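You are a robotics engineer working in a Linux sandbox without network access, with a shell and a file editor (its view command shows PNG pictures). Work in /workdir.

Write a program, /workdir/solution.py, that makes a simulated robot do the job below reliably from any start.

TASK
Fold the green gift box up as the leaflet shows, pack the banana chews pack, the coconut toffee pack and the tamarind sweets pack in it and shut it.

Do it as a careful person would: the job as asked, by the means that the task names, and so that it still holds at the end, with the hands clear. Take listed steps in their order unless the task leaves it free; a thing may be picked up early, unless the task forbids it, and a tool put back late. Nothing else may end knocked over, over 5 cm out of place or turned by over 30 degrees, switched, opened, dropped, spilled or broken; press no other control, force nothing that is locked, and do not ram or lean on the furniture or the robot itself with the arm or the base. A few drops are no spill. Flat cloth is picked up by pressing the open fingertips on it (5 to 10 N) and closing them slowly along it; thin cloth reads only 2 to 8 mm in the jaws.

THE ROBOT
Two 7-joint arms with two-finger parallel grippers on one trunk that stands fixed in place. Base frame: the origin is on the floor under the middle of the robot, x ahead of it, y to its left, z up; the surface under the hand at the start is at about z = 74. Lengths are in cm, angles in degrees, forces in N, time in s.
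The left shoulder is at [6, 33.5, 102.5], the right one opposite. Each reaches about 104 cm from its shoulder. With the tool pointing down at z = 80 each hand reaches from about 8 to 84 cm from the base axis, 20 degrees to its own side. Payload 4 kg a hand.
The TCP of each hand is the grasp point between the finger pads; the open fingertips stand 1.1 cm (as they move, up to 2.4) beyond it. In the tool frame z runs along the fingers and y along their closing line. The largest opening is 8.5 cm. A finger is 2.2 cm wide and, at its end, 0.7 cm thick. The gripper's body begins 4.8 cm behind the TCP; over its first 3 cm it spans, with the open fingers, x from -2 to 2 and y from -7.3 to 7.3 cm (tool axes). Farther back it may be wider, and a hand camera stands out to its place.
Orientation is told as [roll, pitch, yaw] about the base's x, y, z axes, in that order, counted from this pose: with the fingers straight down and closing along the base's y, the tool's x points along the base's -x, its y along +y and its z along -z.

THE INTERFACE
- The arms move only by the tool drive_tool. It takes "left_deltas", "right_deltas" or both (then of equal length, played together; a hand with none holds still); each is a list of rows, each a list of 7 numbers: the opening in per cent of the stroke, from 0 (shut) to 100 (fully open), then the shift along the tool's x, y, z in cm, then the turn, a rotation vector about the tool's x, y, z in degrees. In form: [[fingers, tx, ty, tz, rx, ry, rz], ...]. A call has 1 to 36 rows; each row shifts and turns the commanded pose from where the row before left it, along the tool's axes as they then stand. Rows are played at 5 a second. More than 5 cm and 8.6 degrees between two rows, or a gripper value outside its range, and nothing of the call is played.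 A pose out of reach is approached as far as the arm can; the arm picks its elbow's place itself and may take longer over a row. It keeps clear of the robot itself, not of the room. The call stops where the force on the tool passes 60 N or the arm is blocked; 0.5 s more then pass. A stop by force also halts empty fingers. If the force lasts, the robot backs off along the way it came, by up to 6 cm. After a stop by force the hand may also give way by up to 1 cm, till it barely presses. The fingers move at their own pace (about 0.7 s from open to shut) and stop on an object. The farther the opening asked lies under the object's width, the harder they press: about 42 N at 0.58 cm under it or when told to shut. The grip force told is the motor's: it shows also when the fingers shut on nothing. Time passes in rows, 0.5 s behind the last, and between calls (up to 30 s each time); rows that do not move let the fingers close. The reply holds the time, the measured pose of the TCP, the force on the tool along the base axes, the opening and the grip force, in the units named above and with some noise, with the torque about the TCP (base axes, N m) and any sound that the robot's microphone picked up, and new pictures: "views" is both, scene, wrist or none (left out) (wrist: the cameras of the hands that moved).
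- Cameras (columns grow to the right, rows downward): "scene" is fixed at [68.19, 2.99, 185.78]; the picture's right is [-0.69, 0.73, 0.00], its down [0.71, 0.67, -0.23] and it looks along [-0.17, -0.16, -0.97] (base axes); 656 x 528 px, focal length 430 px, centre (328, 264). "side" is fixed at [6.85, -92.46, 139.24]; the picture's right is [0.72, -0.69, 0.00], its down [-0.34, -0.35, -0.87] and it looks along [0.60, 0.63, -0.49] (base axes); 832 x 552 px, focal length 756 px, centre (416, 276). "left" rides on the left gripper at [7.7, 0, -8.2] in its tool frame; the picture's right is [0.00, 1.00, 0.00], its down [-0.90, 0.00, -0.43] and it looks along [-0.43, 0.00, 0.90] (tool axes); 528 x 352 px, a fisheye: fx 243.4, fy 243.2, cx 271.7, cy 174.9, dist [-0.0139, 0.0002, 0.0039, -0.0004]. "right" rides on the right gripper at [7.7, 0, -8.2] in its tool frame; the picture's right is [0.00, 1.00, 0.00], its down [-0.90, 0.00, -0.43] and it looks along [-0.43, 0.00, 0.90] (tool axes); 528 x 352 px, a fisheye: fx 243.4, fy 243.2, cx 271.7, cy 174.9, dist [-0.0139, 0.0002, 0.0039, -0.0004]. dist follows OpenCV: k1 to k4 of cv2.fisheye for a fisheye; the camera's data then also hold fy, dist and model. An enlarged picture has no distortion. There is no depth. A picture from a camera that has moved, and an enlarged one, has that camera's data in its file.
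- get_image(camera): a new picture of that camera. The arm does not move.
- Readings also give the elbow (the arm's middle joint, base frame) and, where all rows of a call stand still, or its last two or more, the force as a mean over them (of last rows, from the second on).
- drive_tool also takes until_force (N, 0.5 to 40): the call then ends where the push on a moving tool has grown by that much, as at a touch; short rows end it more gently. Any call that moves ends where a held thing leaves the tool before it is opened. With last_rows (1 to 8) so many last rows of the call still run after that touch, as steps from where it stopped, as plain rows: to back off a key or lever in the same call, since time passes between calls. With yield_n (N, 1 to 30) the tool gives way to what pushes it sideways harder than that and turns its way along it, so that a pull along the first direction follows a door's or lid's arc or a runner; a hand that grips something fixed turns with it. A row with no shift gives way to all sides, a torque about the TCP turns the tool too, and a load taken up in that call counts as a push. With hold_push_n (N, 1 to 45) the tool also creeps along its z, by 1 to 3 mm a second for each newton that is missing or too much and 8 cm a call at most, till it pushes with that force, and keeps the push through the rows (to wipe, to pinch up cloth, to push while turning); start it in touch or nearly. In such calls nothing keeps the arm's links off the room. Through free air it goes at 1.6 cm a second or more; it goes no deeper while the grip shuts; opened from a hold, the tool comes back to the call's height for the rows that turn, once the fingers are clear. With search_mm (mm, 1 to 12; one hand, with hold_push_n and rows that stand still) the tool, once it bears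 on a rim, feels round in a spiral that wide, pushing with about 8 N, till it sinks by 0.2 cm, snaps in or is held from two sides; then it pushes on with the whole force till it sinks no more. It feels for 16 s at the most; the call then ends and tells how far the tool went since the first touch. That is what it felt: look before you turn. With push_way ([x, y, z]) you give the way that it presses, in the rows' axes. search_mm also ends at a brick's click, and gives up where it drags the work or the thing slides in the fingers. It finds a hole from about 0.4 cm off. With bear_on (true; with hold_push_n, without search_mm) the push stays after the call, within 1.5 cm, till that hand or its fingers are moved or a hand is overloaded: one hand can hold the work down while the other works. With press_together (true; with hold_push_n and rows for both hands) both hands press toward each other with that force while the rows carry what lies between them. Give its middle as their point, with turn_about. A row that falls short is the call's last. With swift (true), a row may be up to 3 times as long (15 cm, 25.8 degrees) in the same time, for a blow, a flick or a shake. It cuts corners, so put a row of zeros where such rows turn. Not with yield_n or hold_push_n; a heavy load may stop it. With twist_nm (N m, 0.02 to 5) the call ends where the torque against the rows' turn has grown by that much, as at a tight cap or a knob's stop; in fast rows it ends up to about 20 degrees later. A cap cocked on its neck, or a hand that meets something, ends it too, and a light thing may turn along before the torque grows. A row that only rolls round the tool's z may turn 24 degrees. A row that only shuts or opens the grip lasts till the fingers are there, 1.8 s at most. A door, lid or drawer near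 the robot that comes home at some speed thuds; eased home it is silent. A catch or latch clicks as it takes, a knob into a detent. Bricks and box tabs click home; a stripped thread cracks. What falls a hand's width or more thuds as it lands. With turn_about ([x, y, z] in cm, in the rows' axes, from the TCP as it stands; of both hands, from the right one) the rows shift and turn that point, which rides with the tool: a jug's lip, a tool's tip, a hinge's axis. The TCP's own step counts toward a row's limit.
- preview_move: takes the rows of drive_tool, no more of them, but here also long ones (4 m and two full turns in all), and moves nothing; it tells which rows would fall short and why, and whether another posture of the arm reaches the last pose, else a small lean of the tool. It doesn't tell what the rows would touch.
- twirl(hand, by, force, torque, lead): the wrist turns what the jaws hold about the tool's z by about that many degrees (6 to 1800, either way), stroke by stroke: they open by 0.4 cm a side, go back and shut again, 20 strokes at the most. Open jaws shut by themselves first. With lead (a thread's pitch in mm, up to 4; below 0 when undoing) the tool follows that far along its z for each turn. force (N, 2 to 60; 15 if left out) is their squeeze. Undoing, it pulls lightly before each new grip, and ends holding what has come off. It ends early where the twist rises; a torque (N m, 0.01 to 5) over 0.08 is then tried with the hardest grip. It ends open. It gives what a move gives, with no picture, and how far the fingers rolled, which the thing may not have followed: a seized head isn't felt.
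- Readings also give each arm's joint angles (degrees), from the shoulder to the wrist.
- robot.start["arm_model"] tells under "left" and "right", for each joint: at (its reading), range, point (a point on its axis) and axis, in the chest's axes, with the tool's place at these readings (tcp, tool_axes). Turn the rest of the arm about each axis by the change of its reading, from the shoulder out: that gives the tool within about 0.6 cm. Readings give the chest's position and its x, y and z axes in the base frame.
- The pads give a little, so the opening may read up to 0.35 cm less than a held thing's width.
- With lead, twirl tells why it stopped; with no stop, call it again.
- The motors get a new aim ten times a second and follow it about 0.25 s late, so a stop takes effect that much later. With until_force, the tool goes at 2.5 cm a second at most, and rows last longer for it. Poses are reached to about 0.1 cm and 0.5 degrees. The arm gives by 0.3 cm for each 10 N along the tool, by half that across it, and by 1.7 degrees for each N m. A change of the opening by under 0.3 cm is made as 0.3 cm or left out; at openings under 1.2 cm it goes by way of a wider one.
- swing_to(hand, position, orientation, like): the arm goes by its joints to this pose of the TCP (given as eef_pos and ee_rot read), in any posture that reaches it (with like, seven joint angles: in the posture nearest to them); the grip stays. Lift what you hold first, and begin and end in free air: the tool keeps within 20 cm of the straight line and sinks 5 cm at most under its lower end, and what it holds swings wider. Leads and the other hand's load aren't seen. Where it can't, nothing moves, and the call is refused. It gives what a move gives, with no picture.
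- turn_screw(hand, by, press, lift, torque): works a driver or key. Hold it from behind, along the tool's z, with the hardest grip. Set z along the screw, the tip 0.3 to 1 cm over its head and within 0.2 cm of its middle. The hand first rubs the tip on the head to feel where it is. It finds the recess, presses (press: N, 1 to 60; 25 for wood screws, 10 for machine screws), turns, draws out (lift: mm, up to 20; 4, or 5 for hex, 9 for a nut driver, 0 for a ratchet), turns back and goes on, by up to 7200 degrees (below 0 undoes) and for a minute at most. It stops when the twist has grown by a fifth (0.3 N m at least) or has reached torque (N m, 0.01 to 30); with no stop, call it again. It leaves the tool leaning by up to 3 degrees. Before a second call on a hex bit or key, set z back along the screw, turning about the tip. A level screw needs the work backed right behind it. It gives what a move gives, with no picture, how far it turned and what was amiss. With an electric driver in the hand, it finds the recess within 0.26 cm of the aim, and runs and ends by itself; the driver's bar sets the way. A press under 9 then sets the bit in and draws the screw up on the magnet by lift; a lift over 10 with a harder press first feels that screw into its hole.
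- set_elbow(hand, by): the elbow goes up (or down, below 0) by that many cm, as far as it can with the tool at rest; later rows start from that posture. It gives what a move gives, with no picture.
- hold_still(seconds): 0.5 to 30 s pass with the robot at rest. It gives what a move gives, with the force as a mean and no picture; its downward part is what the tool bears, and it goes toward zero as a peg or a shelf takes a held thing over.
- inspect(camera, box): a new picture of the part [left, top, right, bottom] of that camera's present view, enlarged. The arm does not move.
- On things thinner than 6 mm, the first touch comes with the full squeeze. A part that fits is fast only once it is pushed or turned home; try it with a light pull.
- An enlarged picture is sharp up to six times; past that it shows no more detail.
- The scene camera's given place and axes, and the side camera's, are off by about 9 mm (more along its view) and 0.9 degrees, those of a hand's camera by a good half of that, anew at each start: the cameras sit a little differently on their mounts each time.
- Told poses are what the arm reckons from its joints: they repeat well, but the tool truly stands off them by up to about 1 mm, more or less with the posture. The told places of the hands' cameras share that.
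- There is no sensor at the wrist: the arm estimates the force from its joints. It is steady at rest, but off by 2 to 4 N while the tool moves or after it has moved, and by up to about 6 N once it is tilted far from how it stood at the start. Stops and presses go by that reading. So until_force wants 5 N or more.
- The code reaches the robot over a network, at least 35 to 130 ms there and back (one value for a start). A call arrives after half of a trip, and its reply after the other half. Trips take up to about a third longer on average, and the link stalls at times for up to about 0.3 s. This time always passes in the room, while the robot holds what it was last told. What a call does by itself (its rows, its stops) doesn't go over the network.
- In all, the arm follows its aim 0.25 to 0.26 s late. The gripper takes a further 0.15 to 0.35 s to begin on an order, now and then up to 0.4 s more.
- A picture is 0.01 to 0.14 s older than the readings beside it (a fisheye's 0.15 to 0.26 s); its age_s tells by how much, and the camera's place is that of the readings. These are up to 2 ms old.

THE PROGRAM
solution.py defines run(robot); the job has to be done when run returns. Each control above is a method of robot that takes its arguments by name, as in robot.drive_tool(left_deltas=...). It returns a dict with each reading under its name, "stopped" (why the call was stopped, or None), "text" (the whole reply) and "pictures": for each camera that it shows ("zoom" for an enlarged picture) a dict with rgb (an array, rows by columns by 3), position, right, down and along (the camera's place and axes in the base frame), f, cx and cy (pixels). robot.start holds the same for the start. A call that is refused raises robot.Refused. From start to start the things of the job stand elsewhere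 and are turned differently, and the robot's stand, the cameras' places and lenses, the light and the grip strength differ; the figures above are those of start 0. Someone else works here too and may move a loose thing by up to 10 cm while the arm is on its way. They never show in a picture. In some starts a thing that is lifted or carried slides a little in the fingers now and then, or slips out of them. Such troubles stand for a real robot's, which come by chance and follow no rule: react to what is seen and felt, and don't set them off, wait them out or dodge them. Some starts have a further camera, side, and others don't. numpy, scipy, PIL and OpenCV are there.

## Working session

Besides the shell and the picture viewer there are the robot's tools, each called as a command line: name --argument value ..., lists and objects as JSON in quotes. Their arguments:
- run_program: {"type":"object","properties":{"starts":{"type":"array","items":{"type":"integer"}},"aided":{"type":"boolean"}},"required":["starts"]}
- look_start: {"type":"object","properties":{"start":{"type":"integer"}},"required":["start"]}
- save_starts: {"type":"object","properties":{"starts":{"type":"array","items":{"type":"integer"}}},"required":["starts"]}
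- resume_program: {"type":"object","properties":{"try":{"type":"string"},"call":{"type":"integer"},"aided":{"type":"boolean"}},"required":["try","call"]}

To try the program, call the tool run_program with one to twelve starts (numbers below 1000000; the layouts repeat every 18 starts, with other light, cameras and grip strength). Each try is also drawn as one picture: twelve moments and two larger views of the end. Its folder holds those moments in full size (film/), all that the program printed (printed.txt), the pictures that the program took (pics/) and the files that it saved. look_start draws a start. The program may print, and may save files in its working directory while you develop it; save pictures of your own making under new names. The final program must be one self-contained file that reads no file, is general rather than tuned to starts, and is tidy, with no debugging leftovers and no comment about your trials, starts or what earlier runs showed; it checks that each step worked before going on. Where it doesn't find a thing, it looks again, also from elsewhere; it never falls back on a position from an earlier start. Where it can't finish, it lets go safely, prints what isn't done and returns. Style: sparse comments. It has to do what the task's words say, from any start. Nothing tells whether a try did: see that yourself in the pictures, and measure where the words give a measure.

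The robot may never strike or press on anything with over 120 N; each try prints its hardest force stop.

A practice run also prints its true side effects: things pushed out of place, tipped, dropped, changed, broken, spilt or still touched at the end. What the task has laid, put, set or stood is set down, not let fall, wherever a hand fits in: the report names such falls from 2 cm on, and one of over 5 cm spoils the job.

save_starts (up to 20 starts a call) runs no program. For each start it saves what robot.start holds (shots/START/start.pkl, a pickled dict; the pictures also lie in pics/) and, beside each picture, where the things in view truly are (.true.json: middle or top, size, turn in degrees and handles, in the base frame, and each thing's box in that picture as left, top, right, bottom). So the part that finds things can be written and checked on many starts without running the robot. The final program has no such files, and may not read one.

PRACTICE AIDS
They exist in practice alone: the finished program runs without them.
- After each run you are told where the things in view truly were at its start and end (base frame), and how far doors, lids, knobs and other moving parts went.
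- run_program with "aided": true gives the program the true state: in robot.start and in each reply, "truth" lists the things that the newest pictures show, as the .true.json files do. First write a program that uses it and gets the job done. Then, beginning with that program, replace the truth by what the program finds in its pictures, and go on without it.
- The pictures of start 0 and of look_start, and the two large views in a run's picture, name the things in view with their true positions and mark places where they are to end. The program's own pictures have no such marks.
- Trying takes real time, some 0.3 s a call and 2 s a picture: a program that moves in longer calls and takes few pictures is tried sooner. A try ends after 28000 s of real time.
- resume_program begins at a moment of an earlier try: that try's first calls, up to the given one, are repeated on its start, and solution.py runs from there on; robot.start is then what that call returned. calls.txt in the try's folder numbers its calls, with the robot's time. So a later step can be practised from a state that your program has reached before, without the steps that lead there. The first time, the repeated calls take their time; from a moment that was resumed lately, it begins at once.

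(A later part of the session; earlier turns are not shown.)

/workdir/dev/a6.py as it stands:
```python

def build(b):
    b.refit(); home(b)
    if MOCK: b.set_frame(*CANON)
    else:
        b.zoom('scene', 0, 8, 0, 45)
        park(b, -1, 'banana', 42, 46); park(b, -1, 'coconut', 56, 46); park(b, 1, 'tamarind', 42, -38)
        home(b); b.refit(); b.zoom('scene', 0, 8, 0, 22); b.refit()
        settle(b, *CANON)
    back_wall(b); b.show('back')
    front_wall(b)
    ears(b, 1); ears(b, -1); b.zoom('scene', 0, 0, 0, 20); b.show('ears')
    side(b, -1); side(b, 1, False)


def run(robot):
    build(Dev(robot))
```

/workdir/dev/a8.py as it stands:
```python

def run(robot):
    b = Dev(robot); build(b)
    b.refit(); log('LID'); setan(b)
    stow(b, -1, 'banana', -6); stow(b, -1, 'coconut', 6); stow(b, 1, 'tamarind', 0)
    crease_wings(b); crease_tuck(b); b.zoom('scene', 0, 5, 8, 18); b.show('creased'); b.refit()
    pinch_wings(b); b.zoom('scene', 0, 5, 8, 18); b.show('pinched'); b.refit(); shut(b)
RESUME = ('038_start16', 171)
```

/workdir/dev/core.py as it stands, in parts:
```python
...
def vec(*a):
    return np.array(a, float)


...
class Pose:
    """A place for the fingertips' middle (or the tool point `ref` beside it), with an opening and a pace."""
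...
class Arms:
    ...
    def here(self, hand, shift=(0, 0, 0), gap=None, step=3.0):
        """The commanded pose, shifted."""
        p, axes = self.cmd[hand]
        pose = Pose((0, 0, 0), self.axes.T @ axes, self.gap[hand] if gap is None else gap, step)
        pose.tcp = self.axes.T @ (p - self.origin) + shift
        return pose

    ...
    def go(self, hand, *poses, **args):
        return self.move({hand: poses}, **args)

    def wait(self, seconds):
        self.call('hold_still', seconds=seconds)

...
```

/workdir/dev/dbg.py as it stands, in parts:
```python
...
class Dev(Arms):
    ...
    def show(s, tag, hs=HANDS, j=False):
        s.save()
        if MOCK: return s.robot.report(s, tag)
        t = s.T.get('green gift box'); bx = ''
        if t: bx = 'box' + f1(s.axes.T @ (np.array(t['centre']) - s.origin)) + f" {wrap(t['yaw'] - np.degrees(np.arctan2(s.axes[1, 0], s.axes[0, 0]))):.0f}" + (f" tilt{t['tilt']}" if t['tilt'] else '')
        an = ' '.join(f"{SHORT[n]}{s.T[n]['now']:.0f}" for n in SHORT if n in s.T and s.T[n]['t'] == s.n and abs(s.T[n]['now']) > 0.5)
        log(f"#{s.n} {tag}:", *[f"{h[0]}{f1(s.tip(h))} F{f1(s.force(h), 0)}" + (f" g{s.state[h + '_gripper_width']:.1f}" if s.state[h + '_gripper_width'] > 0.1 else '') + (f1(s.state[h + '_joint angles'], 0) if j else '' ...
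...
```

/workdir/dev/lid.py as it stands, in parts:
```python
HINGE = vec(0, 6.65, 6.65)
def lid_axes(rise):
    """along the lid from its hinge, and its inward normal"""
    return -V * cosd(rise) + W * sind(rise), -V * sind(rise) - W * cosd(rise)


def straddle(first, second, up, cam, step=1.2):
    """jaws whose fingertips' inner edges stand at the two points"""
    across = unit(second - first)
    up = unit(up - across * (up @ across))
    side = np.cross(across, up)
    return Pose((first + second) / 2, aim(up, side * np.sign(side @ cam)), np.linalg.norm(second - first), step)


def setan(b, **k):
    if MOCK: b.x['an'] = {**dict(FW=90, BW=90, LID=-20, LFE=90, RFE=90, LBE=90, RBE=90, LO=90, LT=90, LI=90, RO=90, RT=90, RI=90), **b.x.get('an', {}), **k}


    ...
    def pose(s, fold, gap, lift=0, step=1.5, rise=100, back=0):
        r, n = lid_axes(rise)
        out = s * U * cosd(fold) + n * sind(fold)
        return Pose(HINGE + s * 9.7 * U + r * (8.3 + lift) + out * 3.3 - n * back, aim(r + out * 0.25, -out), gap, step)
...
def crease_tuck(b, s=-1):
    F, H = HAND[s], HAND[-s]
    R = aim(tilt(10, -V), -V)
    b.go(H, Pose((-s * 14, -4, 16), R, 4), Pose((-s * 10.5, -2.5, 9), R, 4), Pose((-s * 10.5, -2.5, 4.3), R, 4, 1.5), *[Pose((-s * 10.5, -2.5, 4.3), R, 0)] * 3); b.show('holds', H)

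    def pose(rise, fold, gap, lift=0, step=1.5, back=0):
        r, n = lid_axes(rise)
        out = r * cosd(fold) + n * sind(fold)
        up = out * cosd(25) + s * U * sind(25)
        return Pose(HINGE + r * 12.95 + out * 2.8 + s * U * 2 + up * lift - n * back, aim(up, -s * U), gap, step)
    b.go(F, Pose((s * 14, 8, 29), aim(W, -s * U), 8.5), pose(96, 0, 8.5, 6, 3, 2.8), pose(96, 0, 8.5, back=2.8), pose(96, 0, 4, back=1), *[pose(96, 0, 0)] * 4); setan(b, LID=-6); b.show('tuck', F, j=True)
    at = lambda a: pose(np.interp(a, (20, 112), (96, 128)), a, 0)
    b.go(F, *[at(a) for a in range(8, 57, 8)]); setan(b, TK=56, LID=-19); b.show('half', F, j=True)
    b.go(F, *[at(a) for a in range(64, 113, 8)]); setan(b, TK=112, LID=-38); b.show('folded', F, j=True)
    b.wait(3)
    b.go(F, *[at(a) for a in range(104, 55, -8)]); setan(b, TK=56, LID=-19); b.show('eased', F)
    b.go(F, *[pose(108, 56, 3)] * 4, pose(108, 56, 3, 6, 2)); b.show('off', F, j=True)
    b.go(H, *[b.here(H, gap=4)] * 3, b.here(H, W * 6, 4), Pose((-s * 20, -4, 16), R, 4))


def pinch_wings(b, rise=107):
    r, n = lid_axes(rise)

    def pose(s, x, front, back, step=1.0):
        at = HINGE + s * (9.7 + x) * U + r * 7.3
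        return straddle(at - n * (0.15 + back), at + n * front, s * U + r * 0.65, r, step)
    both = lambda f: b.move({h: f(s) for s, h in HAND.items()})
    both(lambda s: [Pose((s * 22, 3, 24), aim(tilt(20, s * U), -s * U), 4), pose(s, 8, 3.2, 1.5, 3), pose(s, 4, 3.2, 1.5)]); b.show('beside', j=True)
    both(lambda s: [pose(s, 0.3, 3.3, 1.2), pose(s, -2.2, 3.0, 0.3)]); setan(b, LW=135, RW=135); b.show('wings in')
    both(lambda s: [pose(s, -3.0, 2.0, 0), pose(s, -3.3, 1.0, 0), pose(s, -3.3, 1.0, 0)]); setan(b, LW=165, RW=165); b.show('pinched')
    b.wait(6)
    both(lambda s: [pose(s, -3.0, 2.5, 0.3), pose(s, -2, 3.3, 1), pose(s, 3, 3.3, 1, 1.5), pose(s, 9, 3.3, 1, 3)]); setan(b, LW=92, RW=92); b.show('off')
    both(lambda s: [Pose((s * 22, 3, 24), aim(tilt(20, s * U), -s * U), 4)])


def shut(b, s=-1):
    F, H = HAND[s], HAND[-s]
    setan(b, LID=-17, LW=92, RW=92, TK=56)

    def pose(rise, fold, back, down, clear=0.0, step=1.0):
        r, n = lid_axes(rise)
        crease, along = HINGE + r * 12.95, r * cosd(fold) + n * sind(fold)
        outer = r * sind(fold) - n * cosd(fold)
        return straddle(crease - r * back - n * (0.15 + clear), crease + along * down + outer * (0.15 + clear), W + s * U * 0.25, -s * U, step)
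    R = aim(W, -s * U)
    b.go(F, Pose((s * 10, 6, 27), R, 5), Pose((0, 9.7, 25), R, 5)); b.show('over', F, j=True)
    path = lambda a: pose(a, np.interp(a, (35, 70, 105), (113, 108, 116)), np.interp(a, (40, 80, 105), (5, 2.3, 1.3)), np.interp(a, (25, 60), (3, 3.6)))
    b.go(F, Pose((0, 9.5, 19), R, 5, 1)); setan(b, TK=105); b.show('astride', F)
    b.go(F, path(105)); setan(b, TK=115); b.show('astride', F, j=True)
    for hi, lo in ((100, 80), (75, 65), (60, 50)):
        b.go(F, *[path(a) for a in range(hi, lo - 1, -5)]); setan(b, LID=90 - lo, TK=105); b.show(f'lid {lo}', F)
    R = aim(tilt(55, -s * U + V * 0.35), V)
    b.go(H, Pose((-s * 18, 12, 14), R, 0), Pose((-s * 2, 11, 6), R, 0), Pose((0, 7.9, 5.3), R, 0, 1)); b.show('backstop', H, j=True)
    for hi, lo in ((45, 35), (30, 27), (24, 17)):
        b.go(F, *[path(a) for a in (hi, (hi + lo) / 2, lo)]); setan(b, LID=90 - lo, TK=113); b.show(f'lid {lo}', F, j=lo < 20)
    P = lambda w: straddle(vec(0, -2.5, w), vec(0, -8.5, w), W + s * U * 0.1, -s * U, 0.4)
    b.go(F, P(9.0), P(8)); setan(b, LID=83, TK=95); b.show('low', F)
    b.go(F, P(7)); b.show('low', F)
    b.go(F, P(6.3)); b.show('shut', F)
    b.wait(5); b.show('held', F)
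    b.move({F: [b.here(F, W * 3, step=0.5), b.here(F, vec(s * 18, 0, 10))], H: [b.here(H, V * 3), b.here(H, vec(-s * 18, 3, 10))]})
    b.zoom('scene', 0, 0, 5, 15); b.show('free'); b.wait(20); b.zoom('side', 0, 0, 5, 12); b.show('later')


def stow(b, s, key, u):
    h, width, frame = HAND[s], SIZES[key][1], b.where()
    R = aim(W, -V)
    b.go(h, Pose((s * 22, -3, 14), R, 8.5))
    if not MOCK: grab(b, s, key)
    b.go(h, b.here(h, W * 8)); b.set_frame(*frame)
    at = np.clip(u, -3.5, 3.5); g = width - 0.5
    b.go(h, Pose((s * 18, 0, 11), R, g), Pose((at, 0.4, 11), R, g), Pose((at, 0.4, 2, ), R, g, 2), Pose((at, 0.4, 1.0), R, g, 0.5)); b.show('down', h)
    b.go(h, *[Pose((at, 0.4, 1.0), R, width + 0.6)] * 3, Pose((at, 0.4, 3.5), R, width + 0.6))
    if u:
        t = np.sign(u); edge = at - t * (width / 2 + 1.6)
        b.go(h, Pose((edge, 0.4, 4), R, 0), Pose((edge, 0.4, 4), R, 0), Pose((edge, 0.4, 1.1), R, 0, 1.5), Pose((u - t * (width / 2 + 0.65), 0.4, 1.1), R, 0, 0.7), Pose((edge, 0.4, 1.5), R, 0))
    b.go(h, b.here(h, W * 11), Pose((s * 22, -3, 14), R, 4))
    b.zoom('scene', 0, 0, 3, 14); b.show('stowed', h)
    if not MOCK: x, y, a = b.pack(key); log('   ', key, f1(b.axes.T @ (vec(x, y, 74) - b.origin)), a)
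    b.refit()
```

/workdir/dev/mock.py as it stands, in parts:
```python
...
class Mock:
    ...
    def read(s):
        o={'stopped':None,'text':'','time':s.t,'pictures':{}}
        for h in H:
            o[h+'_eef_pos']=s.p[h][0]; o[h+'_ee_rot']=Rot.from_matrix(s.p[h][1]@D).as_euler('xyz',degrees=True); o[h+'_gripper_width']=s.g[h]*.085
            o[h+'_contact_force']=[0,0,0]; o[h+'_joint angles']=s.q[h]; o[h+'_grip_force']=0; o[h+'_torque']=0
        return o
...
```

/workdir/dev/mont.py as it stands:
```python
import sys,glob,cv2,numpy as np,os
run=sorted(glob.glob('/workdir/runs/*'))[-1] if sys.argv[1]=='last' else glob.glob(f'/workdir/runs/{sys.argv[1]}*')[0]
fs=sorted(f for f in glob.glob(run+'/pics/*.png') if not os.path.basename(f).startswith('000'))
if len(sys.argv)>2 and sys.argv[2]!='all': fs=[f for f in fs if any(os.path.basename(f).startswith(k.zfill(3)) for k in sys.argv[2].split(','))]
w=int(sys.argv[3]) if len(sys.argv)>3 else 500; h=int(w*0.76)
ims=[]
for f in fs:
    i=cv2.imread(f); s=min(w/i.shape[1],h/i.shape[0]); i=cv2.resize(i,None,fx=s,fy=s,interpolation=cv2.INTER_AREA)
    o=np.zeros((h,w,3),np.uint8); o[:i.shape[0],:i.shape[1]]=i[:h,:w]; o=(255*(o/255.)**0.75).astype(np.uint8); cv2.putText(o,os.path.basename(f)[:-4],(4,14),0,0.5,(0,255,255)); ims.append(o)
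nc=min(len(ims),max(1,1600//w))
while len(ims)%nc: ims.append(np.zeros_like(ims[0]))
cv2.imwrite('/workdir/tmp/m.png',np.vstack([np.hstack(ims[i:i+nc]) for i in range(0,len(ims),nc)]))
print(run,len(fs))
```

resume_program --try "runs/038_start16" --call 171 --aided true

```text
start 16: the program ran to its end; ended at 674 s after 76 calls; force stops 0; side effects: gift box flap is still touched; picture: runs/040_start16/film.png
truly, at the start (base frame, cm): green gift box middle [52.9, -4.0, 74.1], turned -69.0 degrees; banana chews pack middle [44.2, 39.0, 75.1], turned -81.0 degrees; green gift box inside top [53.2, -3.9, 74.3], turned -69.0 degrees; coconut toffee pack middle [56.3, 27.6, 75.1], turned 3.0 degrees; tamarind sweets pack middle [40.9, -32.8, 75.1], turned -10.0 degrees; green gift box left inner wall middle [45.3, 15.8, 74.1], turned to 0.0 degrees (shut 90.0, open 0.0); green gift box left wall top middle [46.6, 12.5, 74.1], turned to 0.0 degrees (shut 90.0, open 0.0); green gift box front wall middle [43.6, -7.5, 74.1], turned to 0.0 degrees (shut 90.0, open 0.0); green gift box right front ear middle [48.6, -20.1, 74.1], turned to -0.0 degrees (shut 90.0, open 0.0); green gift box left outer wall middle [47.8, 9.2, 74.1], turned to 0.0 degrees (shut 90.0, open 0.0); green gift box left front ear middle [38.9, 5.1, 74.1], turned to -0.0 degrees (shut 90.0, open 0.0); green gift box right outer wall middle [57.9, -17.2, 74.1], turned to 0.0 degrees (shut 90.0, open 0.0); green gift box left back ear middle [57.2, 12.1, 74.1], turned to 0.0 degrees (shut 90.0, open 0.0); green gift box right wall top middle [59.2, -20.5, 74.1], turned to 0.0 degrees (shut 90.0, open 0.0); green gift box right inner wall middle [60.4, -23.8, 74.1],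 turned to 0.0 degrees (shut 90.0, open 0.0); green gift box back wall middle [62.1, -0.5, 74.1], turned to -0.0 degrees (shut 90.0, open 0.0)
truly, at the end (base frame, cm): green gift box middle [43.8, 22.3, 74.1], turned -91.0 degrees; banana chews pack middle [44.7, 28.6, 75.4], turned 180.0 degrees; green gift box inside top [44.2, 22.3, 74.3], turned -91.0 degrees; coconut toffee pack middle [44.1, 16.0, 75.4], turned -1.0 degrees; tamarind sweets pack middle [44.4, 22.3, 75.4], turned -1.0 degrees; green gift box tuck flap middle [42.3, 22.3, 94.2], turned to -19.6 degrees (shut 90.0, open 0.0); green gift box lid middle [46.7, 22.3, 86.0], turned to 33.8 degrees (shut 90.0, open 0.0); green gift box left lid wing middle [44.7, 31.7, 84.8], turned to 97.6 degrees (shut 90.0, open 0.0); green gift box right lid wing middle [44.5, 13.0, 84.8], turned to 99.3 degrees (shut 90.0, open 0.0); green gift box left wall top middle [43.9, 32.8, 80.6], turned to 90.6 degrees (shut 90.0, open 0.0); green gift box right wall top middle [43.6, 11.8, 80.7], turned to 83.3 degrees (shut 90.0, open 0.0); green gift box front wall middle [37.1, 22.4, 77.4], turned to 89.6 degrees (shut 90.0, open 0.0); green gift box back wall middle [50.4, 22.2, 77.4], turned to 90.6 degrees (shut 90.0, open 0.0); green gift box left inner wall middle [43.9, 32.5, 77.4], turned to 88.8 degrees (shut 90.0, open 0.0); green gift box left outer wall middle [43.9, 33.2, 77.4], turned to 89.6 degrees (shut 90.0, open 0.0); green gift box right inner wall middle [43.6, 12.2, 77.5], turned to 96.0 degrees (shut 90.0, open 0.0)
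truly, parts that move: green gift box left inner wall turns from 90 (shut) to 0 (open) degrees: 0 at the start, 0 to 88.8 on the way, 88.8 at the end; green gift box left wall top turns from 90 (shut) to 0 (open) degrees: 0 at the start, 0 to 92.8 on the way, 90.6 at the end; green gift box front wall turns from 90 (shut) to 0 (open) degrees: 0 at the start, 0 to 89.6 on the way, 89.6 at the end; green gift box right front ear turns from 90 (shut) to 0 (open) degrees: -0 at the start, -0 to 89.6 on the way, 89.6 at the end; green gift box left outer wall turns from 90 (shut) to 0 (open) degrees: 0 at the start, 0 to 89.6 on the way, 89.6 at the end; green gift box left front ear turns from 90 (shut) to 0 (open) degrees: -0 at the start, -0 to 89.6 on the way, 89.6 at the end; green gift box right outer wall turns from 90 (shut) to 0 (open) degrees: 0 at the start, 0 to 89.7 on the way, 89.6 at the end; green gift box left back ear turns from 90 (shut) to 0 (open) degrees: 0 at the start, 0 to 0 on the way, 0 at the end
```

```bash
cd /workdir; cat > dev/lg2 <<'E'
#!/bin/bash
/workdir/dev/lg | sed -E 's/ (FW|BW|[LR][FB]E|[LR]O)(8[89]|9[012])//g; s/ [LR][TI][0-9]+//g' | cut -c1-220
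E
chmod +x dev/lg2; dev/lg2
```

```text
resumed 171 None 475.6
#171 end: r[20.0 0.0 14.0] F[-1 0 0] box[0.1 -0.2 0.1] 1 LID-20 LW2
LID
#174 grabbed: l[0.0 0.0 0.7] F[0 2 -0] g5.0 box[-7.1 41.1 0.1] 90 LID-20
#177 down: l[-3.4 0.4 1.1] F[1 -1 -1] g5.0 box[0.0 0.0 0.1] 0 LID-20
#181 stowed: l[-22.0 -3.1 14.0] F[2 -2 -0] g4.0 box[0.0 0.0 0.1] 0 LW2
    banana [-6.4 0.4 0.0] -179.0
#184 grabbed: l[-0.0 -0.0 0.6] F[-0 -1 -0] g4.8 box[-6.9 -41.1 0.1] -90 LID-20 LW2
#187 down: l[3.6 0.5 1.0] F[1 1 -1] g4.8 box[0.0 0.0 0.1] 0 LID-20
#191 stowed: l[-22.0 -3.0 13.9] F[1 -1 -1] g4.1 box[0.0 0.0 0.1] 0 LW2
    coconut [6.5 0.5 0.0] 0.0
#194 grabbed: r[0.0 -0.0 0.7] F[-0 2 -2] g4.6 box[7.2 43.1 0.1] -90 LID-20 LW2
#197 down: r[-0.0 0.4 1.1] F[2 0 -2] g4.6 box[0.0 0.0 0.1] 0
#200 stowed: r[21.9 -2.9 14.0] F[-2 0 0] g4.0 box[0.0 0.0 0.1] 0 LW2
    tamarind [0.0 0.4 0.0] 0.0
#201 at wings: l[-12.9 9.8 14.5] F[1 -0 0] g8.0[-8 50 -32 67 8 74 71] r[12.9 9.9 14.4] F[-2 -0 -2] g8.0[7 51 -21 61 -1 74 68] box[0.0 0.0 0.1] 0 LID-20 LW2
#202 gripped: l[-13.0 8.1 14.7] F[1 -1 0] g0.3 r[12.9 8.2 14.8] F[0 -1 2] g0.3 box[0.0 0.1 0.1] 0 LID-11
#204 folded: l[-8.1 5.3 15.3] F[-2 -1 -0] g0.3[31 36 7 80 3 65 -56] r[10.0 5.0 15.4] F[1 1 2] g0.3[35 36 8 80 -5 60 -22] box[0.1 0.1 0.2] 0 LID-11 LW120 RW85
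#207 folded: l[-9.9 4.9 15.3] F[0 -2 -1] g0.3[18 32 -4 89 3 56 -18] r[8.1 5.4 15.3] F[3 -0 4] g0.3[45 44 19 67 -6 73 -58] box[0.1 0.1 0.1] 0 LID-12 LW85 RW120
#210 eased: l[-11.2 6.0 15.4] F[-1 0 0] g0.3 r[11.0 6.1 15.5] F[2 -2 2] g0.3 box[0.0 0.1 0.1] 1 LID-16 LW64 RW64
#211 off: l[-11.1 7.3 20.2] F[-0 -1 -1] g3.0 r[11.1 7.4 20.2] F[-1 0 -1] g3.0 box[0.1 0.2 0.1] 1 LID-18 LW64 RW64
#213 holds: r[10.4 -2.4 4.2] F[-1 -1 -0] g1.0 box[-0.2 0.2 0.2] 0 LID-18 LW64 RW64
#214 tuck: l[-1.9 8.4 22.2] F[3 -1 -0] g0.3[-5 42 -34 68 -3 70 68] box[-0.2 0.3 0.2] 0 LID-7 LW64 RW64
#215 half: l[-1.9 9.1 21.2] F[2 -3 0] g0.3[-6 24 -33 116 4 1 76] box[-0.2 0.3 0.2] 0 LID-17 TK54 LW64 RW64
#216 folded: l[-1.9 12.1 17.9] F[1 -2 2] g0.3[16 48 -11 136 1 -79 92] box[-0.2 0.3 0.2] 0 LID-34 TK110 LW64 RW64
#218 eased: l[-1.9 9.1 21.2] F[1 0 2] g0.3 box[-0.1 0.3 0.2] 0 LID-19 TK56 LW64 RW64
#219 off: l[-4.5 5.6 25.4] F[1 -1 -2] g3.0[-22 17 -49 119 6 7 73] box[-0.2 0.3 0.2] 0 LID-19 TK56 LW64 RW64
#221 creased: l[-4.5 5.6 25.4] F[1 1 -0] g3.0 r[19.9 -3.9 15.9] F[-2 0 -0] g4.0 box[-0.2 0.3 0.1] 0 LID-19 TK56 LW64 RW64
#222 beside: l[-13.7 8.1 13.8] F[1 -2 -1] g4.9[-37 68 -52 74 -10 68 89] r[13.6 8.1 13.7] F[-0 1 -3] g4.7[-20 60 -33 78 -33 64 100] box[0.0 0.0 0.1] 0 LID-19 TK56 LW64 RW64
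#223 wings in: l[-7.5 7.6 13.9] F[-1 -2 0] g3.5 r[7.3 7.7 13.9] F[-0 0 -3] g3.4 box[0.0 0.0 0.1] 0 LID-20 TK56 LW130 RW133
#224 pinched: l[-6.3 8.5 13.6] F[2 -1 -1] g1.2 r[6.3 8.5 13.6] F[-1 1 -2] g1.2 box[0.3 0.1 0.1] 0 LID-18 TK56 LW165 RW168
#226 off: l[-18.6 7.7 13.8] F[1 -1 -1] g4.5 r[18.6 7.9 13.9] F[-2 1 -3] g4.5 box[0.4 -0.2 0.1] 1 LW98 RW100
#228 pinched: l[-21.9 3.0 23.9] F[1 -1 -0] g3.9 r[21.9 3.2 23.9] F[0 1 -2] g4.2 box[0.4 -0.2 0.1] 1 TK56 LW98 RW100
#229 over: l[0.1 9.8 24.9] F[1 -2 -1] g5.0[15 47 -34 48 24 90 48] box[0.0 0.0 0.1] -0 LID-21 TK56 LW98 RW100
#230 astride: l[0.1 9.6 19.0] F[0 -1 -1] g5.0 box[0.0 0.0 0.1] -0 LID-21 TK56 LW98 RW100
#231 astride: l[0.2 8.3 18.5] F[2 -0 4] g3.6[3 53 -43 55 14 83 53] box[-0.4 -0.7 0.1] -3 LID-20 TK40 LW98 RW100
#232 lid 80: l[0.0 3.6 18.4] F[0 1 14] g3.7 box[-0.4 -0.8 0.1] -3 LID2 TK18 LW98 RW100
#233 lid 65: l[-0.1 0.7 16.2] F[-2 -2 9] g4.1 box[-0.4 -0.2 2.5] -3 tilt21 LID53 TK-15 LW98 RW100
#234 lid 50: l[0.2 -1.1 13.7] F[-0 -3 2] g4.8 box[0.3 2.9 0.1] -4 LID53 TK-33 LW98 RW99
#235 backstop: r[0.0 8.4 5.4] F[1 5 -2][4 68 -16 64 -44 66 22] box[-0.3 0.8 0.1] -0 LID52 TK-62 LW98 RW99
#236 lid 35: l[0.1 -2.3 11.3] F[1 -3 3] g5.0 box[-0.3 0.7 0.1] -0 LID66 TK-72 LW98 RW99
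#237 lid 27: l[0.2 -2.8 10.0] F[1 -4 2] g5.0 box[-0.2 0.7 0.1] -0 LID73 TK-73 LW98 RW99
#238 lid 17: l[0.2 -3.4 9.4] F[-2 -8 24] g5.0[25 27 -14 121 37 10 21] box[-0.2 0.7 0.1] -0 LID77 TK-63 LW98 RW99
#239 low: l[0.1 -5.2 8.7] F[-2 -4 15] g6.1 box[0.2 0.5 0.1] 2 LID76 TK-63 LW98 RW99
#240 low: l[0.1 -4.9 8.5] F[-4 -3 28] g6.2 box[0.2 0.5 0.1] 2 LID77 TK-66 LW98 RW99
#241 shut: l[0.1 -4.7 8.4] F[-8 -2 38] g6.4 box[0.2 0.5 0.1] 2 LID77 TK-68 LW98 RW99
#242 held: l[0.1 -4.6 8.4] F[-8 -1 38] g6.4 box[0.2 0.5 0.1] 2 LID77 TK-69 LW99 RW100
   #243>> stopped in row 10 (left hand): the held thing left the tool; the commanded pose is now the measured one
#245 free: l[-18.0 -5.5 16.3] F[1 -1 -0] g6.0 r[18.0 10.9 15.3] F[-1 1 -4] box[-17.6 -5.1 0.1] -2 LID34 TK-20 LW98 RW99
#247 later: l[-18.0 -5.5 16.3] F[1 -1 -0] g6.0 r[18.0 10.9 15.4] F[-1 1 -2] box[-17.6 -5.1 0.1] -2 LID34 TK-20 LW98 RW99
```

```bash
cd /workdir; python3 - <<'E'
s=open('dev/lid.py').read()
i=s.index("    at = lambda a: pose(np.interp(a, (20, 112)"); j=s.index("    b.go(H, *[b.here(H, gap=4)] * 3")
s=s[:i]+'''    at = lambda a: pose(np.interp(a, (20, 136), (96, 148)), a, 0)
    b.go(F, *[at(a) for a in range(8, 73, 8)]); setan(b, TK=72, LID=-29); b.show('half', F, j=True)
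    b.go(F, *[at(a) for a in range(80, 137, 8)]); setan(b, TK=136, LID=-58); b.show('folded', F, j=True)
    b.wait(4)
    b.go(F, *[at(a) for a in range(128, 79, -8)], *[pose(r, 76, 0) for r in (118, 112, 106, 100)]); setan(b, TK=76, LID=-10); b.show('eased', F, j=True)
    b.go(F, pose(106, 76, 0), *[pose(106, 76, 3)] * 4, pose(106, 76, 3, 6, 2)); b.show('off', F, j=True)
'''+s[j:]
s=s.replace("Pose((0, 9.7, 25), R, 5))","Pose((0, 10.3, 25), R, 5))").replace("b.go(F, Pose((0, 9.5, 19), R, 5, 1))","b.go(F, Pose((0, 10.1, 21.5), R, 5, 1), Pose((0, 9.2, 19), R, 5, 1))")
s=s.replace("pose(s, -3.3, 1.0, 0), pose(s, -3.3, 1.0, 0)","pose(s, -3.3, 1.25, 0), pose(s, -3.3, 1.25, 0)")
open('dev/lid.py','w').write(s)
E
sed -i "s/^RESUME.*/RESUME = ('040_start16', 214)/" dev/a8.py
dev/mk ops.py a6.py lid.py a8.py; python3 dev/mock.py 2>&1 | grep -v ': *$' | tail -22 | head -12| cut -c1-230
```

```text
 437s folded: | l LW~follower:0.5 | r TK~palm:0.2 RW~follower:0.5
 443s eased: | l LW~follower:0.5 | r RW~follower:0.5
 452s holds: | r RFE~follower:0.5 RO~follower:0.1 RT~follower:0.1 RI~follower:0.1
 456s tuck: | l TK~link:0.2 | r RFE~follower:0.5 RO~follower:0.1 RT~follower:0.1 RI~follower:0.1
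 458s half: | l TK~link:0.1 | r RFE~follower:0.5 RO~follower:0.1 RT~follower:0.1 RI~follower:0.1
 460s folded: | l TK~link:0.2 | r RFE~follower:0.5 RO~follower:0.1 RT~follower:0.1 RI~follower:0.1
 468s eased: left j4=143 | l TK~link:0.2 | r RFE~follower:0.5 RO~follower:0.1 RT~follower:0.1 RI~follower:0.1
 470s off: left j4=145 | r RFE~follower:0.5 RO~follower:0.1 RT~follower:0.1 RI~follower:0.1
 477s beside: left j4=140
 479s wings in: | l LW~follower:0.6 | r RW~follower:0.7
 480s pinched: | l LID~link:-0.1 LW~link:-0.1 | r LID~link:-0.1 RW~link:-0.1
 494s astride: | l TK~follower:0.9
```

resume_program --try "runs/040_start16" --call 214 --aided true

```text
start 16: the program ran to its end; ended at 679 s after 33 calls; force stops 0; side effects: none; picture: runs/041_start16/film.png
truly, at the start (base frame, cm): green gift box middle [52.9, -4.0, 74.1], turned -69.0 degrees; banana chews pack middle [44.2, 39.0, 75.1], turned -81.0 degrees; green gift box inside top [53.2, -3.9, 74.3], turned -69.0 degrees; coconut toffee pack middle [56.3, 27.6, 75.1], turned 3.0 degrees; tamarind sweets pack middle [40.9, -32.8, 75.1], turned -10.0 degrees; green gift box left inner wall middle [45.3, 15.8, 74.1], turned to 0.0 degrees (shut 90.0, open 0.0); green gift box left wall top middle [46.6, 12.5, 74.1], turned to 0.0 degrees (shut 90.0, open 0.0); green gift box front wall middle [43.6, -7.5, 74.1], turned to 0.0 degrees (shut 90.0, open 0.0); green gift box right front ear middle [48.6, -20.1, 74.1], turned to -0.0 degrees (shut 90.0, open 0.0); green gift box left outer wall middle [47.8, 9.2, 74.1], turned to 0.0 degrees (shut 90.0, open 0.0); green gift box left front ear middle [38.9, 5.1, 74.1], turned to -0.0 degrees (shut 90.0, open 0.0); green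 gift box right outer wall middle [57.9, -17.2, 74.1], turned to 0.0 degrees (shut 90.0, open 0.0); green gift box left back ear middle [57.2, 12.1, 74.1], turned to 0.0 degrees (shut 90.0, open 0.0); green gift box right wall top middle [59.2, -20.5, 74.1], turned to 0.0 degrees (shut 90.0, open 0.0); green gift box right inner wall middle [60.4, -23.8, 74.1], turned to 0.0 degrees (shut 90.0, open 0.0); green gift box back wall middle [62.1, -0.5, 74.1], turned to -0.0 degrees (shut 90.0, open 0.0)
truly, at the end (base frame, cm): green gift box middle [47.5, 5.0, 74.1], turned -88.0 degrees; banana chews pack middle [47.5, 11.4, 75.4], turned -176.0 degrees; green gift box inside top [47.9, 5.0, 74.3], turned -88.0 degrees; coconut toffee pack middle [48.1, -1.5, 75.4], turned 2.0 degrees; tamarind sweets pack middle [47.8, 4.9, 75.4], turned 2.0 degrees; green gift box left wall top middle [47.1, 15.5, 80.6], turned to 91.6 degrees (shut 90.0, open 0.0); green gift box left lid wing middle [46.6, 14.3, 79.7], turned to 98.1 degrees (shut 90.0, open 0.0); green gift box left outer wall middle [47.0, 15.8, 77.4], turned to 89.6 degrees (shut 90.0, open 0.0); green gift box left inner wall middle [47.1, 15.1, 77.4], turned to 87.8 degrees (shut 90.0, open 0.0); green gift box right wall top middle [47.9, -5.6, 80.7], turned to 84.2 degrees (shut 90.0, open 0.0); green gift box right back ear middle [51.5, -5.4, 77.2], turned to 89.6 degrees (shut 90.0, open 0.0); green gift box right lid wing middle [47.4, -4.5, 79.7], turned to 96.8 degrees (shut 90.0, open 0.0); green gift box right outer wall middle [48.0, -5.9, 77.4], turned to 89.6 degrees (shut 90.0, open 0.0); green gift box right inner wall middle [47.9, -5.2, 77.5], turned to 95.1 degrees (shut 90.0, open 0.0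); green gift box lid middle [47.7, 5.0, 82.1], turned to 76.2 degrees (shut 90.0, open 0.0); green gift box tuck flap middle [41.3, 4.7, 80.6], turned to 100.2 degrees (shut 90.0, open 0.0)
truly, parts that move: green gift box left inner wall turns from 90 (shut) to 0 (open) degrees: 0 at the start, 0 to 87.8 on the way, 87.8 at the end; green gift box left wall top turns from 90 (shut) to 0 (open) degrees: 0 at the start, 0 to 92.8 on the way, 91.6 at the end; green gift box front wall turns from 90 (shut) to 0 (open) degrees: 0 at the start, 0 to 89.6 on the way, 89.5 at the end; green gift box right front ear turns from 90 (shut) to 0 (open) degrees: -0 at the start, -0 to 89.6 on the way, 89.6 at the end; green gift box left outer wall turns from 90 (shut) to 0 (open) degrees: 0 at the start, 0 to 89.6 on the way, 89.6 at the end; green gift box left front ear turns from 90 (shut) to 0 (open) degrees: -0 at the start, -0 to 89.6 on the way, 89.6 at the end; green gift box right outer wall turns from 90 (shut) to 0 (open) degrees: 0 at the start, 0 to 89.7 on the way, 89.6 at the end; green gift box left back ear turns from 90 (shut) to 0 (open) degrees: 0 at the start, 0 to 0 on the way, 0 at the end
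```

```bash
cd /workdir; dev/lg2
```

```text
resumed 214 579.5 579.5
#214 tuck: l[-1.9 8.4 22.2] F[3 -1 -0] g0.3[-5 42 -34 68 -3 70 68] box[-0.2 0.3 0.2] 0 LID-7 LW64 RW64
#215 half: l[-1.9 11.1 20.2] F[2 -2 2] g0.3[-1 26 -27 118 5 -9 76] box[-0.2 0.3 0.2] 0 LID-26 TK70 LW64 RW64
#216 folded: l[-1.9 15.1 14.6] F[3 2 2] g0.3[15 57 -9 131 4 -86 94] box[-0.2 0.2 0.2] 0 BW87 LID-53 TK134 LW64 RW64
#218 eased: l[-1.9 6.4 20.5] F[-0 0 -2] g0.3[18 33 -14 143 -6 -64 88] box[-0.2 0.2 0.2] 0 LID-11 TK76 LW64 RW64
#219 off: l[-4.5 3.1 23.3] F[4 -1 -2] g3.0[12 19 -16 144 -2 -46 82] box[-0.2 0.3 0.2] 0 LID-22 TK76 LW64 RW64
#221 creased: l[-4.5 3.2 23.2] F[2 -1 -2] g3.0 r[19.9 -3.9 15.9] F[-0 1 0] g4.0 box[-0.2 0.3 0.1] 0 LID-22 TK76 LW64 RW64
#222 beside: l[-13.6 8.0 13.8] F[1 -1 -0] g4.9[-41 74 -64 74 4 68 79] r[13.6 8.2 13.7] F[-1 1 -3] g4.7[-20 60 -33 78 -33 63 99] box[0.0 0.0 0.1] 0 LID-22 TK76 LW64 RW64
#223 wings in: l[-7.5 7.6 13.9] F[-1 -1 -2] g3.3 r[7.4 7.7 13.9] F[1 -0 -2] g3.4 box[0.1 -0.2 0.1] 1 LID-22 TK76 LW133 RW133
#224 pinched: l[-6.4 8.3 13.7] F[0 -0 -0] g1.2 r[6.2 8.3 13.7] F[-1 -1 -2] g1.5 box[0.1 -0.2 0.1] 0 LID-20 TK76 LW166 RW163
#226 off: l[-18.7 7.7 13.9] F[2 -2 -1] g4.5 r[18.6 7.9 13.8] F[-2 1 -2] g4.5 box[0.1 -0.3 0.1] 2 LW98 RW97
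#228 pinched: l[-21.9 3.1 24.0] F[1 -1 -1] g3.9 r[21.9 3.2 23.9] F[1 0 -2] g4.2 box[0.1 -0.3 0.1] 2 TK76 LW98 RW97
#229 over: l[0.1 10.4 24.9] F[1 -2 0] g5.1[11 50 -47 48 34 93 44] box[0.0 0.0 0.1] 0 LID-25 TK76 LW98 RW97
#230 astride: l[0.1 9.3 19.1] F[2 -1 2] g5.1 box[0.0 0.0 0.1] 0 LID-24 TK109 LW98 RW97
#231 astride: l[0.0 8.3 18.5] F[1 1 3] g3.4[-1 56 -53 55 22 84 48] box[0.0 0.0 0.1] 0 LID-16 TK115 LW98 RW97
#232 lid 80: l[0.1 3.1 17.5] F[1 -1 2] g3.9 box[0.0 0.0 0.1] 0 LID7 TK112 LW98 RW97
#233 lid 65: l[0.1 0.7 15.8] F[1 1 2] g4.3 box[0.0 0.0 0.1] 0 LID22 TK110 LW98 RW97
#234 lid 50: l[0.1 -1.1 13.7] F[2 -1 2] g4.8 box[0.0 0.0 0.1] 0 LID37 TK112 LW98 RW97
#235 backstop: r[-0.2 8.0 5.3] F[-1 1 -5][5 68 -16 64 -44 67 22] box[0.0 0.0 0.1] 0 LID37 TK112 LW98 RW97
#236 lid 35: l[0.1 -2.2 11.3] F[3 -2 4] g5.2 box[0.0 0.0 0.1] 0 LID52 TK115 LW98 RW97
#237 lid 27: l[0.1 -2.7 10.1] F[1 -0 2] g5.1 box[0.0 0.0 0.1] 0 LID60 TK115 LW98 RW97
#238 lid 17: l[0.1 -3.1 8.4] F[1 -1 1] g5.1[22 29 -17 122 56 9 2] box[0.0 0.3 0.1] 0 LID71 TK111 LW98 RW97
#239 low: l[0.1 -5.2 8.5] F[-0 1 8] g6.2 box[0.1 -0.7 0.1] 1 LID76 TK100 LW98 RW97
#240 low: l[0.2 -5.0 7.8] F[3 3 10] g6.4 box[0.2 -1.5 0.1] 1 LID76 TK100 LW98 RW97
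#241 shut: l[0.3 -4.9 7.5] F[0 5 17] g6.5 box[0.2 -1.5 0.1] 1 LID76 TK104 LW98 RW97
#242 held: l[0.2 -5.2 6.8] F[3 4 6] g6.4 box[0.2 -1.6 0.1] 1 LID76 TK103 LW98 RW97
   #243>> stopped in row 4 (left hand): the held thing left the tool; the commanded pose is now the measured one
#245 free: l[-18.0 -5.6 16.2] F[1 -3 -0] g6.0 r[18.0 10.9 15.3] F[-0 1 -4] box[0.0 -1.7 0.1] 0 LID76 LW98 RW97
#247 later: l[-18.0 -5.6 16.3] F[1 -2 -0] g6.0 r[18.0 10.9 15.3] F[-0 1 -4] box[0.0 -1.7 0.1] 0 LID76 LW98 RW97
```

```bash
cd /workdir; python3 - <<'E'
s=open('dev/lid.py').read()
s=s.replace("Pose((u - t * (width / 2 + 0.65), 0.4, 1.1), R, 0, 0.7)","Pose((u - t * (width / 2 + 1.1), 0.4, 1.1), R, 0, 0.7)")
s=s.replace("pose(s, -3.3, 1.25, 0), pose(s, -3.3, 1.25, 0)","pose(s, -3.0, 1.55, 0), pose(s, -3.0, 1.55, 0)").replace("pose(s, -3.0, 2.0, 0), ","pose(s, -2.9, 2.2, 0), ")
i=s.index("    P = lambda w: straddle(vec(0, -2.5"); j=s.index("    b.wait(5); b.show('held', F)")
s=s[:i]+'''    def P(rise):
        r, n = lid_axes(rise); at = HINGE + r * 8.2 - n * 0.15
        return straddle(at, at - V * 6.8 + W * 0.3, W, -s * U, 0.4)
    b.go(F, P(17), P(12)); setan(b, LID=78, TK=95); b.show('low', F)
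    b.go(F, P(6)); b.show('low', F)
    b.go(F, P(0)); b.show('shut', F)
    b.go(F, P(-3)); b.show('shut', F)
'''+s[j:]
s=s.replace("b.wait(5); b.show('held', F)","b.wait(15); b.show('held', F)").replace("*[pose(r, 76, 0) for r in (118, 112, 106, 100)]","*[pose(r, 76, 0) for r in (118, 112, 106, 103)]").replace("pose(106, 76, 0), *[pose(106, 76, 3)] * 4, pose(106, 76, 3, 6, 2)","pose(110, 76, 0), *[pose(110, 76, 3)] * 4, pose(110, 76, 3, 4.5, 2)")
s=s.replace("def pinch_wings(b, rise=107)","def pinch_wings(b, rise=110)")
open('dev/lid.py','w').write(s)
E
sed -i "s/^RESUME.*/RESUME = ('038_start16', 171)/; s/'banana', -6)/'banana', -5.9)/; s/'tamarind', 0)/'tamarind', 0)/" dev/a8.py
dev/mk ops.py a6.py lid.py a8.py; python3 dev/mock.py 2>&1 | grep -v ': *$' | tail -5| cut -c1-230
```

```text
 510s low: | r BW~link:0.6 LID~link:0.4
 511s low: | l LID~follower:0.5 | r BW~link:0.6 LID~link:0.4
 513s shut: | l LID~follower:-0.0 | r BW~link:0.6 LID~link:0.4
 513s shut: | l LID~follower:-0.1 | r BW~link:0.6 LID~link:0.4
 528s held: | l LID~follower:-0.1 | r BW~link:0.6 LID~link:0.4
```

resume_program --try "runs/038_start16" --call 171 --aided true

```text
start 16: the program ran to its end; ended at 691 s after 79 calls; force stops 0; side effects: none; picture: runs/042_start16/film.png
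truly, at the start (base frame, cm): green gift box middle [52.9, -4.0, 74.1], turned -69.0 degrees; banana chews pack middle [44.2, 39.0, 75.1], turned -81.0 degrees; green gift box inside top [53.2, -3.9, 74.3], turned -69.0 degrees; coconut toffee pack middle [56.3, 27.6, 75.1], turned 3.0 degrees; tamarind sweets pack middle [40.9, -32.8, 75.1], turned -10.0 degrees; green gift box left inner wall middle [45.3, 15.8, 74.1], turned to 0.0 degrees (shut 90.0, open 0.0); green gift box left wall top middle [46.6, 12.5, 74.1], turned to 0.0 degrees (shut 90.0, open 0.0); green gift box front wall middle [43.6, -7.5, 74.1], turned to 0.0 degrees (shut 90.0, open 0.0); green gift box right front ear middle [48.6, -20.1, 74.1], turned to -0.0 degrees (shut 90.0, open 0.0); green gift box left outer wall middle [47.8, 9.2, 74.1], turned to 0.0 degrees (shut 90.0, open 0.0); green gift box left front ear middle [38.9, 5.1, 74.1], turned to -0.0 degrees (shut 90.0, open 0.0); green gift box right outer wall middle [57.9, -17.2, 74.1], turned to 0.0 degrees (shut 90.0, open 0.0); green gift box left back ear middle [57.2, 12.1, 74.1], turned to 0.0 degrees (shut 90.0, open 0.0); green gift box right wall top middle [59.2, -20.5, 74.1], turned to 0.0 degrees (shut 90.0, open 0.0); green gift box right inner wall middle [60.4, -23.8, 74.1], turned to 0.0 degrees (shut 90.0, open 0.0); green gift box back wall middle [62.1, -0.5, 74.1], turned to -0.0 degrees (shut 90.0, open 0.0)
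truly, at the end (base frame, cm): green gift box middle [30.3, 7.6, 74.1], turned -77.0 degrees; banana chews pack middle [29.3, 13.7, 75.4], turned -164.0 degrees; green gift box inside top [30.7, 7.7, 74.3], turned -77.0 degrees; coconut toffee pack middle [31.8, 1.3, 75.4], turned 9.0 degrees; tamarind sweets pack middle [30.9, 7.7, 75.4], turned 12.0 degrees; green gift box left lid wing middle [38.5, 20.1, 86.4], turned to 75.0 degrees (shut 90.0, open 0.0); green gift box tuck flap middle [46.6, 11.3, 91.1], turned to 64.8 degrees (shut 90.0, open 0.0); green gift box lid middle [42.0, 10.3, 84.5], turned to -53.3 degrees (shut 90.0, open 0.0); green gift box left wall top middle [28.0, 17.9, 80.7], turned to 89.4 degrees (shut 90.0, open 0.0); green gift box back wall middle [36.9, 9.1, 77.4], turned to 89.3 degrees (shut 90.0, open 0.0); green gift box left outer wall middle [27.9, 18.2, 77.4], turned to 89.6 degrees (shut 90.0, open 0.0); green gift box left inner wall middle [28.1, 17.5, 77.5], turned to 90.0 degrees (shut 90.0, open 0.0); green gift box right lid wing middle [42.9, 0.7, 86.5], turned to 92.4 degrees (shut 90.0, open 0.0); green gift box right back ear middle [36.3, -1.8, 77.3], turned to 89.6 degrees (shut 90.0, open 0.0); green gift box right wall top middle [32.7, -2.6, 80.7], turned to 82.5 degrees (shut 90.0, open 0.0); green gift box front wall middle [23.8, 6.1, 77.4], turned to 89.6 degrees (shut 90.0, open 0.0)
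truly, parts that move: green gift box left inner wall turns from 90 (shut) to 0 (open) degrees: 0 at the start, 0 to 90 on the way, 90 at the end; green gift box left wall top turns from 90 (shut) to 0 (open) degrees: 0 at the start, 0 to 92.8 on the way, 89.4 at the end; green gift box front wall turns from 90 (shut) to 0 (open) degrees: 0 at the start, 0 to 89.6 on the way, 89.6 at the end; green gift box right front ear turns from 90 (shut) to 0 (open) degrees: -0 at the start, -0 to 89.6 on the way, 89.6 at the end; green gift box left outer wall turns from 90 (shut) to 0 (open) degrees: 0 at the start, 0 to 89.6 on the way, 89.6 at the end; green gift box left front ear turns from 90 (shut) to 0 (open) degrees: -0 at the start, -0 to 89.6 on the way, 89.6 at the end; green gift box right outer wall turns from 90 (shut) to 0 (open) degrees: 0 at the start, 0 to 89.7 on the way, 89.6 at the end; green gift box left back ear turns from 90 (shut) to 0 (open) degrees: 0 at the start, 0 to 0 on the way, 0 at the end
```

```bash
cd /workdir; dev/lg2 | grep -v 'grabbed\|stowed' | sed -n '3,8p;/creased/,$p'; python3 dev/mont.py last all 400
```

```text
LID
#177 down: l[-3.5 0.5 1.1] F[2 -1 -2] g5.0 box[0.0 0.0 0.1] 0 LID-20
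    banana [-5.8 0.4 0.0] -179.0
#187 down: l[3.6 0.4 1.0] F[2 -1 -2] g4.8 box[0.0 0.0 0.1] 0 LID-20
    coconut [6.0 0.5 0.0] -1.0
#197 down: r[-0.1 0.5 1.8] F[3 -1 12] g4.6 box[0.0 0.0 0.1] 0
#221 creased: l[-3.8 5.4 22.6] F[1 -2 -3] g3.0 r[19.9 -3.9 15.9] F[-1 0 -0] g4.0 box[-0.1 0.3 0.1] 0 LID-22 TK76 LW63 RW65
#222 beside: l[-13.6 8.4 13.7] F[2 -1 0] g4.7[-38 72 -59 71 -2 71 81] r[13.6 8.6 13.7] F[1 1 -3] g4.7[-19 61 -31 75 -34 67 97] box[0.0 0.0 0.1] 0 LID-22 TK76 LW63 RW65
#223 wings in: l[-7.5 7.9 13.9] F[1 -1 -1] g3.6 r[7.4 8.1 13.9] F[-0 2 -3] g3.5 box[0.2 -0.0 0.1] 0 LID-24 TK76 LW129 RW133
#224 pinched: l[-6.6 8.5 13.7] F[2 -1 -0] g1.6 r[6.7 8.6 13.7] F[-1 1 -4] g1.8 box[0.4 -0.0 0.1] 1 LID-22 TK76 LW158 RW159
#226 off: l[-18.7 8.1 13.8] F[2 -2 0] g4.5 r[18.7 8.3 13.8] F[-2 0 -2] g4.5 box[0.3 -0.1 0.1] 2 LW93 RW93
#228 pinched: l[-22.0 3.0 24.0] F[1 -1 -1] g4.2 r[22.0 3.1 24.0] F[-0 1 -0] g4.1 box[0.3 -0.1 0.1] 2 TK76 LW93 RW93
#229 over: l[-0.0 10.3 24.9] F[0 -1 -1] g5.1[13 49 -41 47 30 92 46] box[0.0 0.0 0.1] 0 LID-26 TK76 LW93 RW93
#230 astride: l[0.0 9.3 19.0] F[0 -1 0] g5.1 box[0.0 0.0 0.1] 0 LID-26 TK78 LW93 RW93
#231 astride: l[0.1 8.3 18.4] F[3 -0 2] g3.6[0 55 -50 55 20 84 50] box[-0.1 -4.0 0.1] 0 LID-39 TK73 LW93 RW93
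   #232>> stopped in row 2 (left hand): the held thing left the tool; the commanded pose is now the measured one
#233 lid 80: l[-0.0 3.2 17.5] F[0 -1 3] g3.8 box[0.1 -9.6 0.1] 1 LID-42 TK79 LW93 RW93
#234 lid 65: l[0.0 0.6 15.8] F[2 1 3] g4.2 box[0.0 -12.6 0.1] 0 LID-42 TK76 LW93 RW93
#235 lid 50: l[0.0 -0.9 13.7] F[1 3 4] g4.6 box[-0.0 -14.6 0.1] -1 LID-47 TK84 LW93 RW93
#236 backstop: r[0.0 7.9 5.3] F[-1 1 -2][4 68 -16 64 -43 67 22] box[-0.0 -14.7 0.1] -1 LID-47 TK84 LW93 RW93
#237 lid 35: l[-0.0 -2.2 11.3] F[2 1 1] g5.0 box[-0.1 -17.4 0.1] -1 LID-57 TK105 LW93 RW93
#238 lid 27: l[0.0 -2.5 11.0] F[-2 4 16] g5.4 box[-0.1 -17.9 0.1] -1 LID-61 TK109 LW93 RW93
   #239>> stopped in row 3 (left hand): the held thing left the tool; the commanded pose is now the measured one
#240 lid 17: l[-0.0 -3.3 8.3] F[-0 -3 1] g5.0[22 29 -16 122 54 9 4] box[-0.8 -21.1 0.1] -4 LID-87 TK98 LW93 RW93
#241 low: l[0.1 -4.8 8.7] F[3 -2 1] g6.9 box[-0.8 -21.1 0.1] -4 LID-76 TK86 LW93 RW93
#242 low: l[0.0 -4.8 7.9] F[0 -0 2] g6.9 box[-0.8 -21.1 0.1] -4 LID-79 TK91 LW93 RW93
#243 shut: l[-0.0 -4.9 7.2] F[0 3 4] g6.9 box[-0.7 -21.2 0.1] -4 LID-83 TK95 LW93 RW93
#244 shut: l[0.0 -4.9 6.8] F[0 2 4] g6.9 box[-0.7 -21.2 0.1] -4 LID-86 TK96 LW93 RW93
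#245 held: l[0.0 -4.9 6.8] F[0 2 4] g6.9 box[-0.8 -21.3 0.1] -4 LID-87 TK96 LW93 RW93
   #246>> stopped in row 4 (left hand): the held thing left the tool; the commanded pose is now the measured one
#248 free: l[-18.0 -4.9 16.6] F[1 -2 0] g6.8 r[18.0 10.9 15.3] F[-1 1 -4] box[-3.4 -19.0 0.1] 11 LID-53 TK65 LW75 RW92
#250 later: l[-17.9 -4.9 16.5] F[0 -1 -0] g6.8 r[18.0 10.9 15.3] F[-1 1 -4] box[-3.4 -19.0 0.1] 11 LID-53 TK65 LW75 RW92
/workdir/runs/042_start16 8
```

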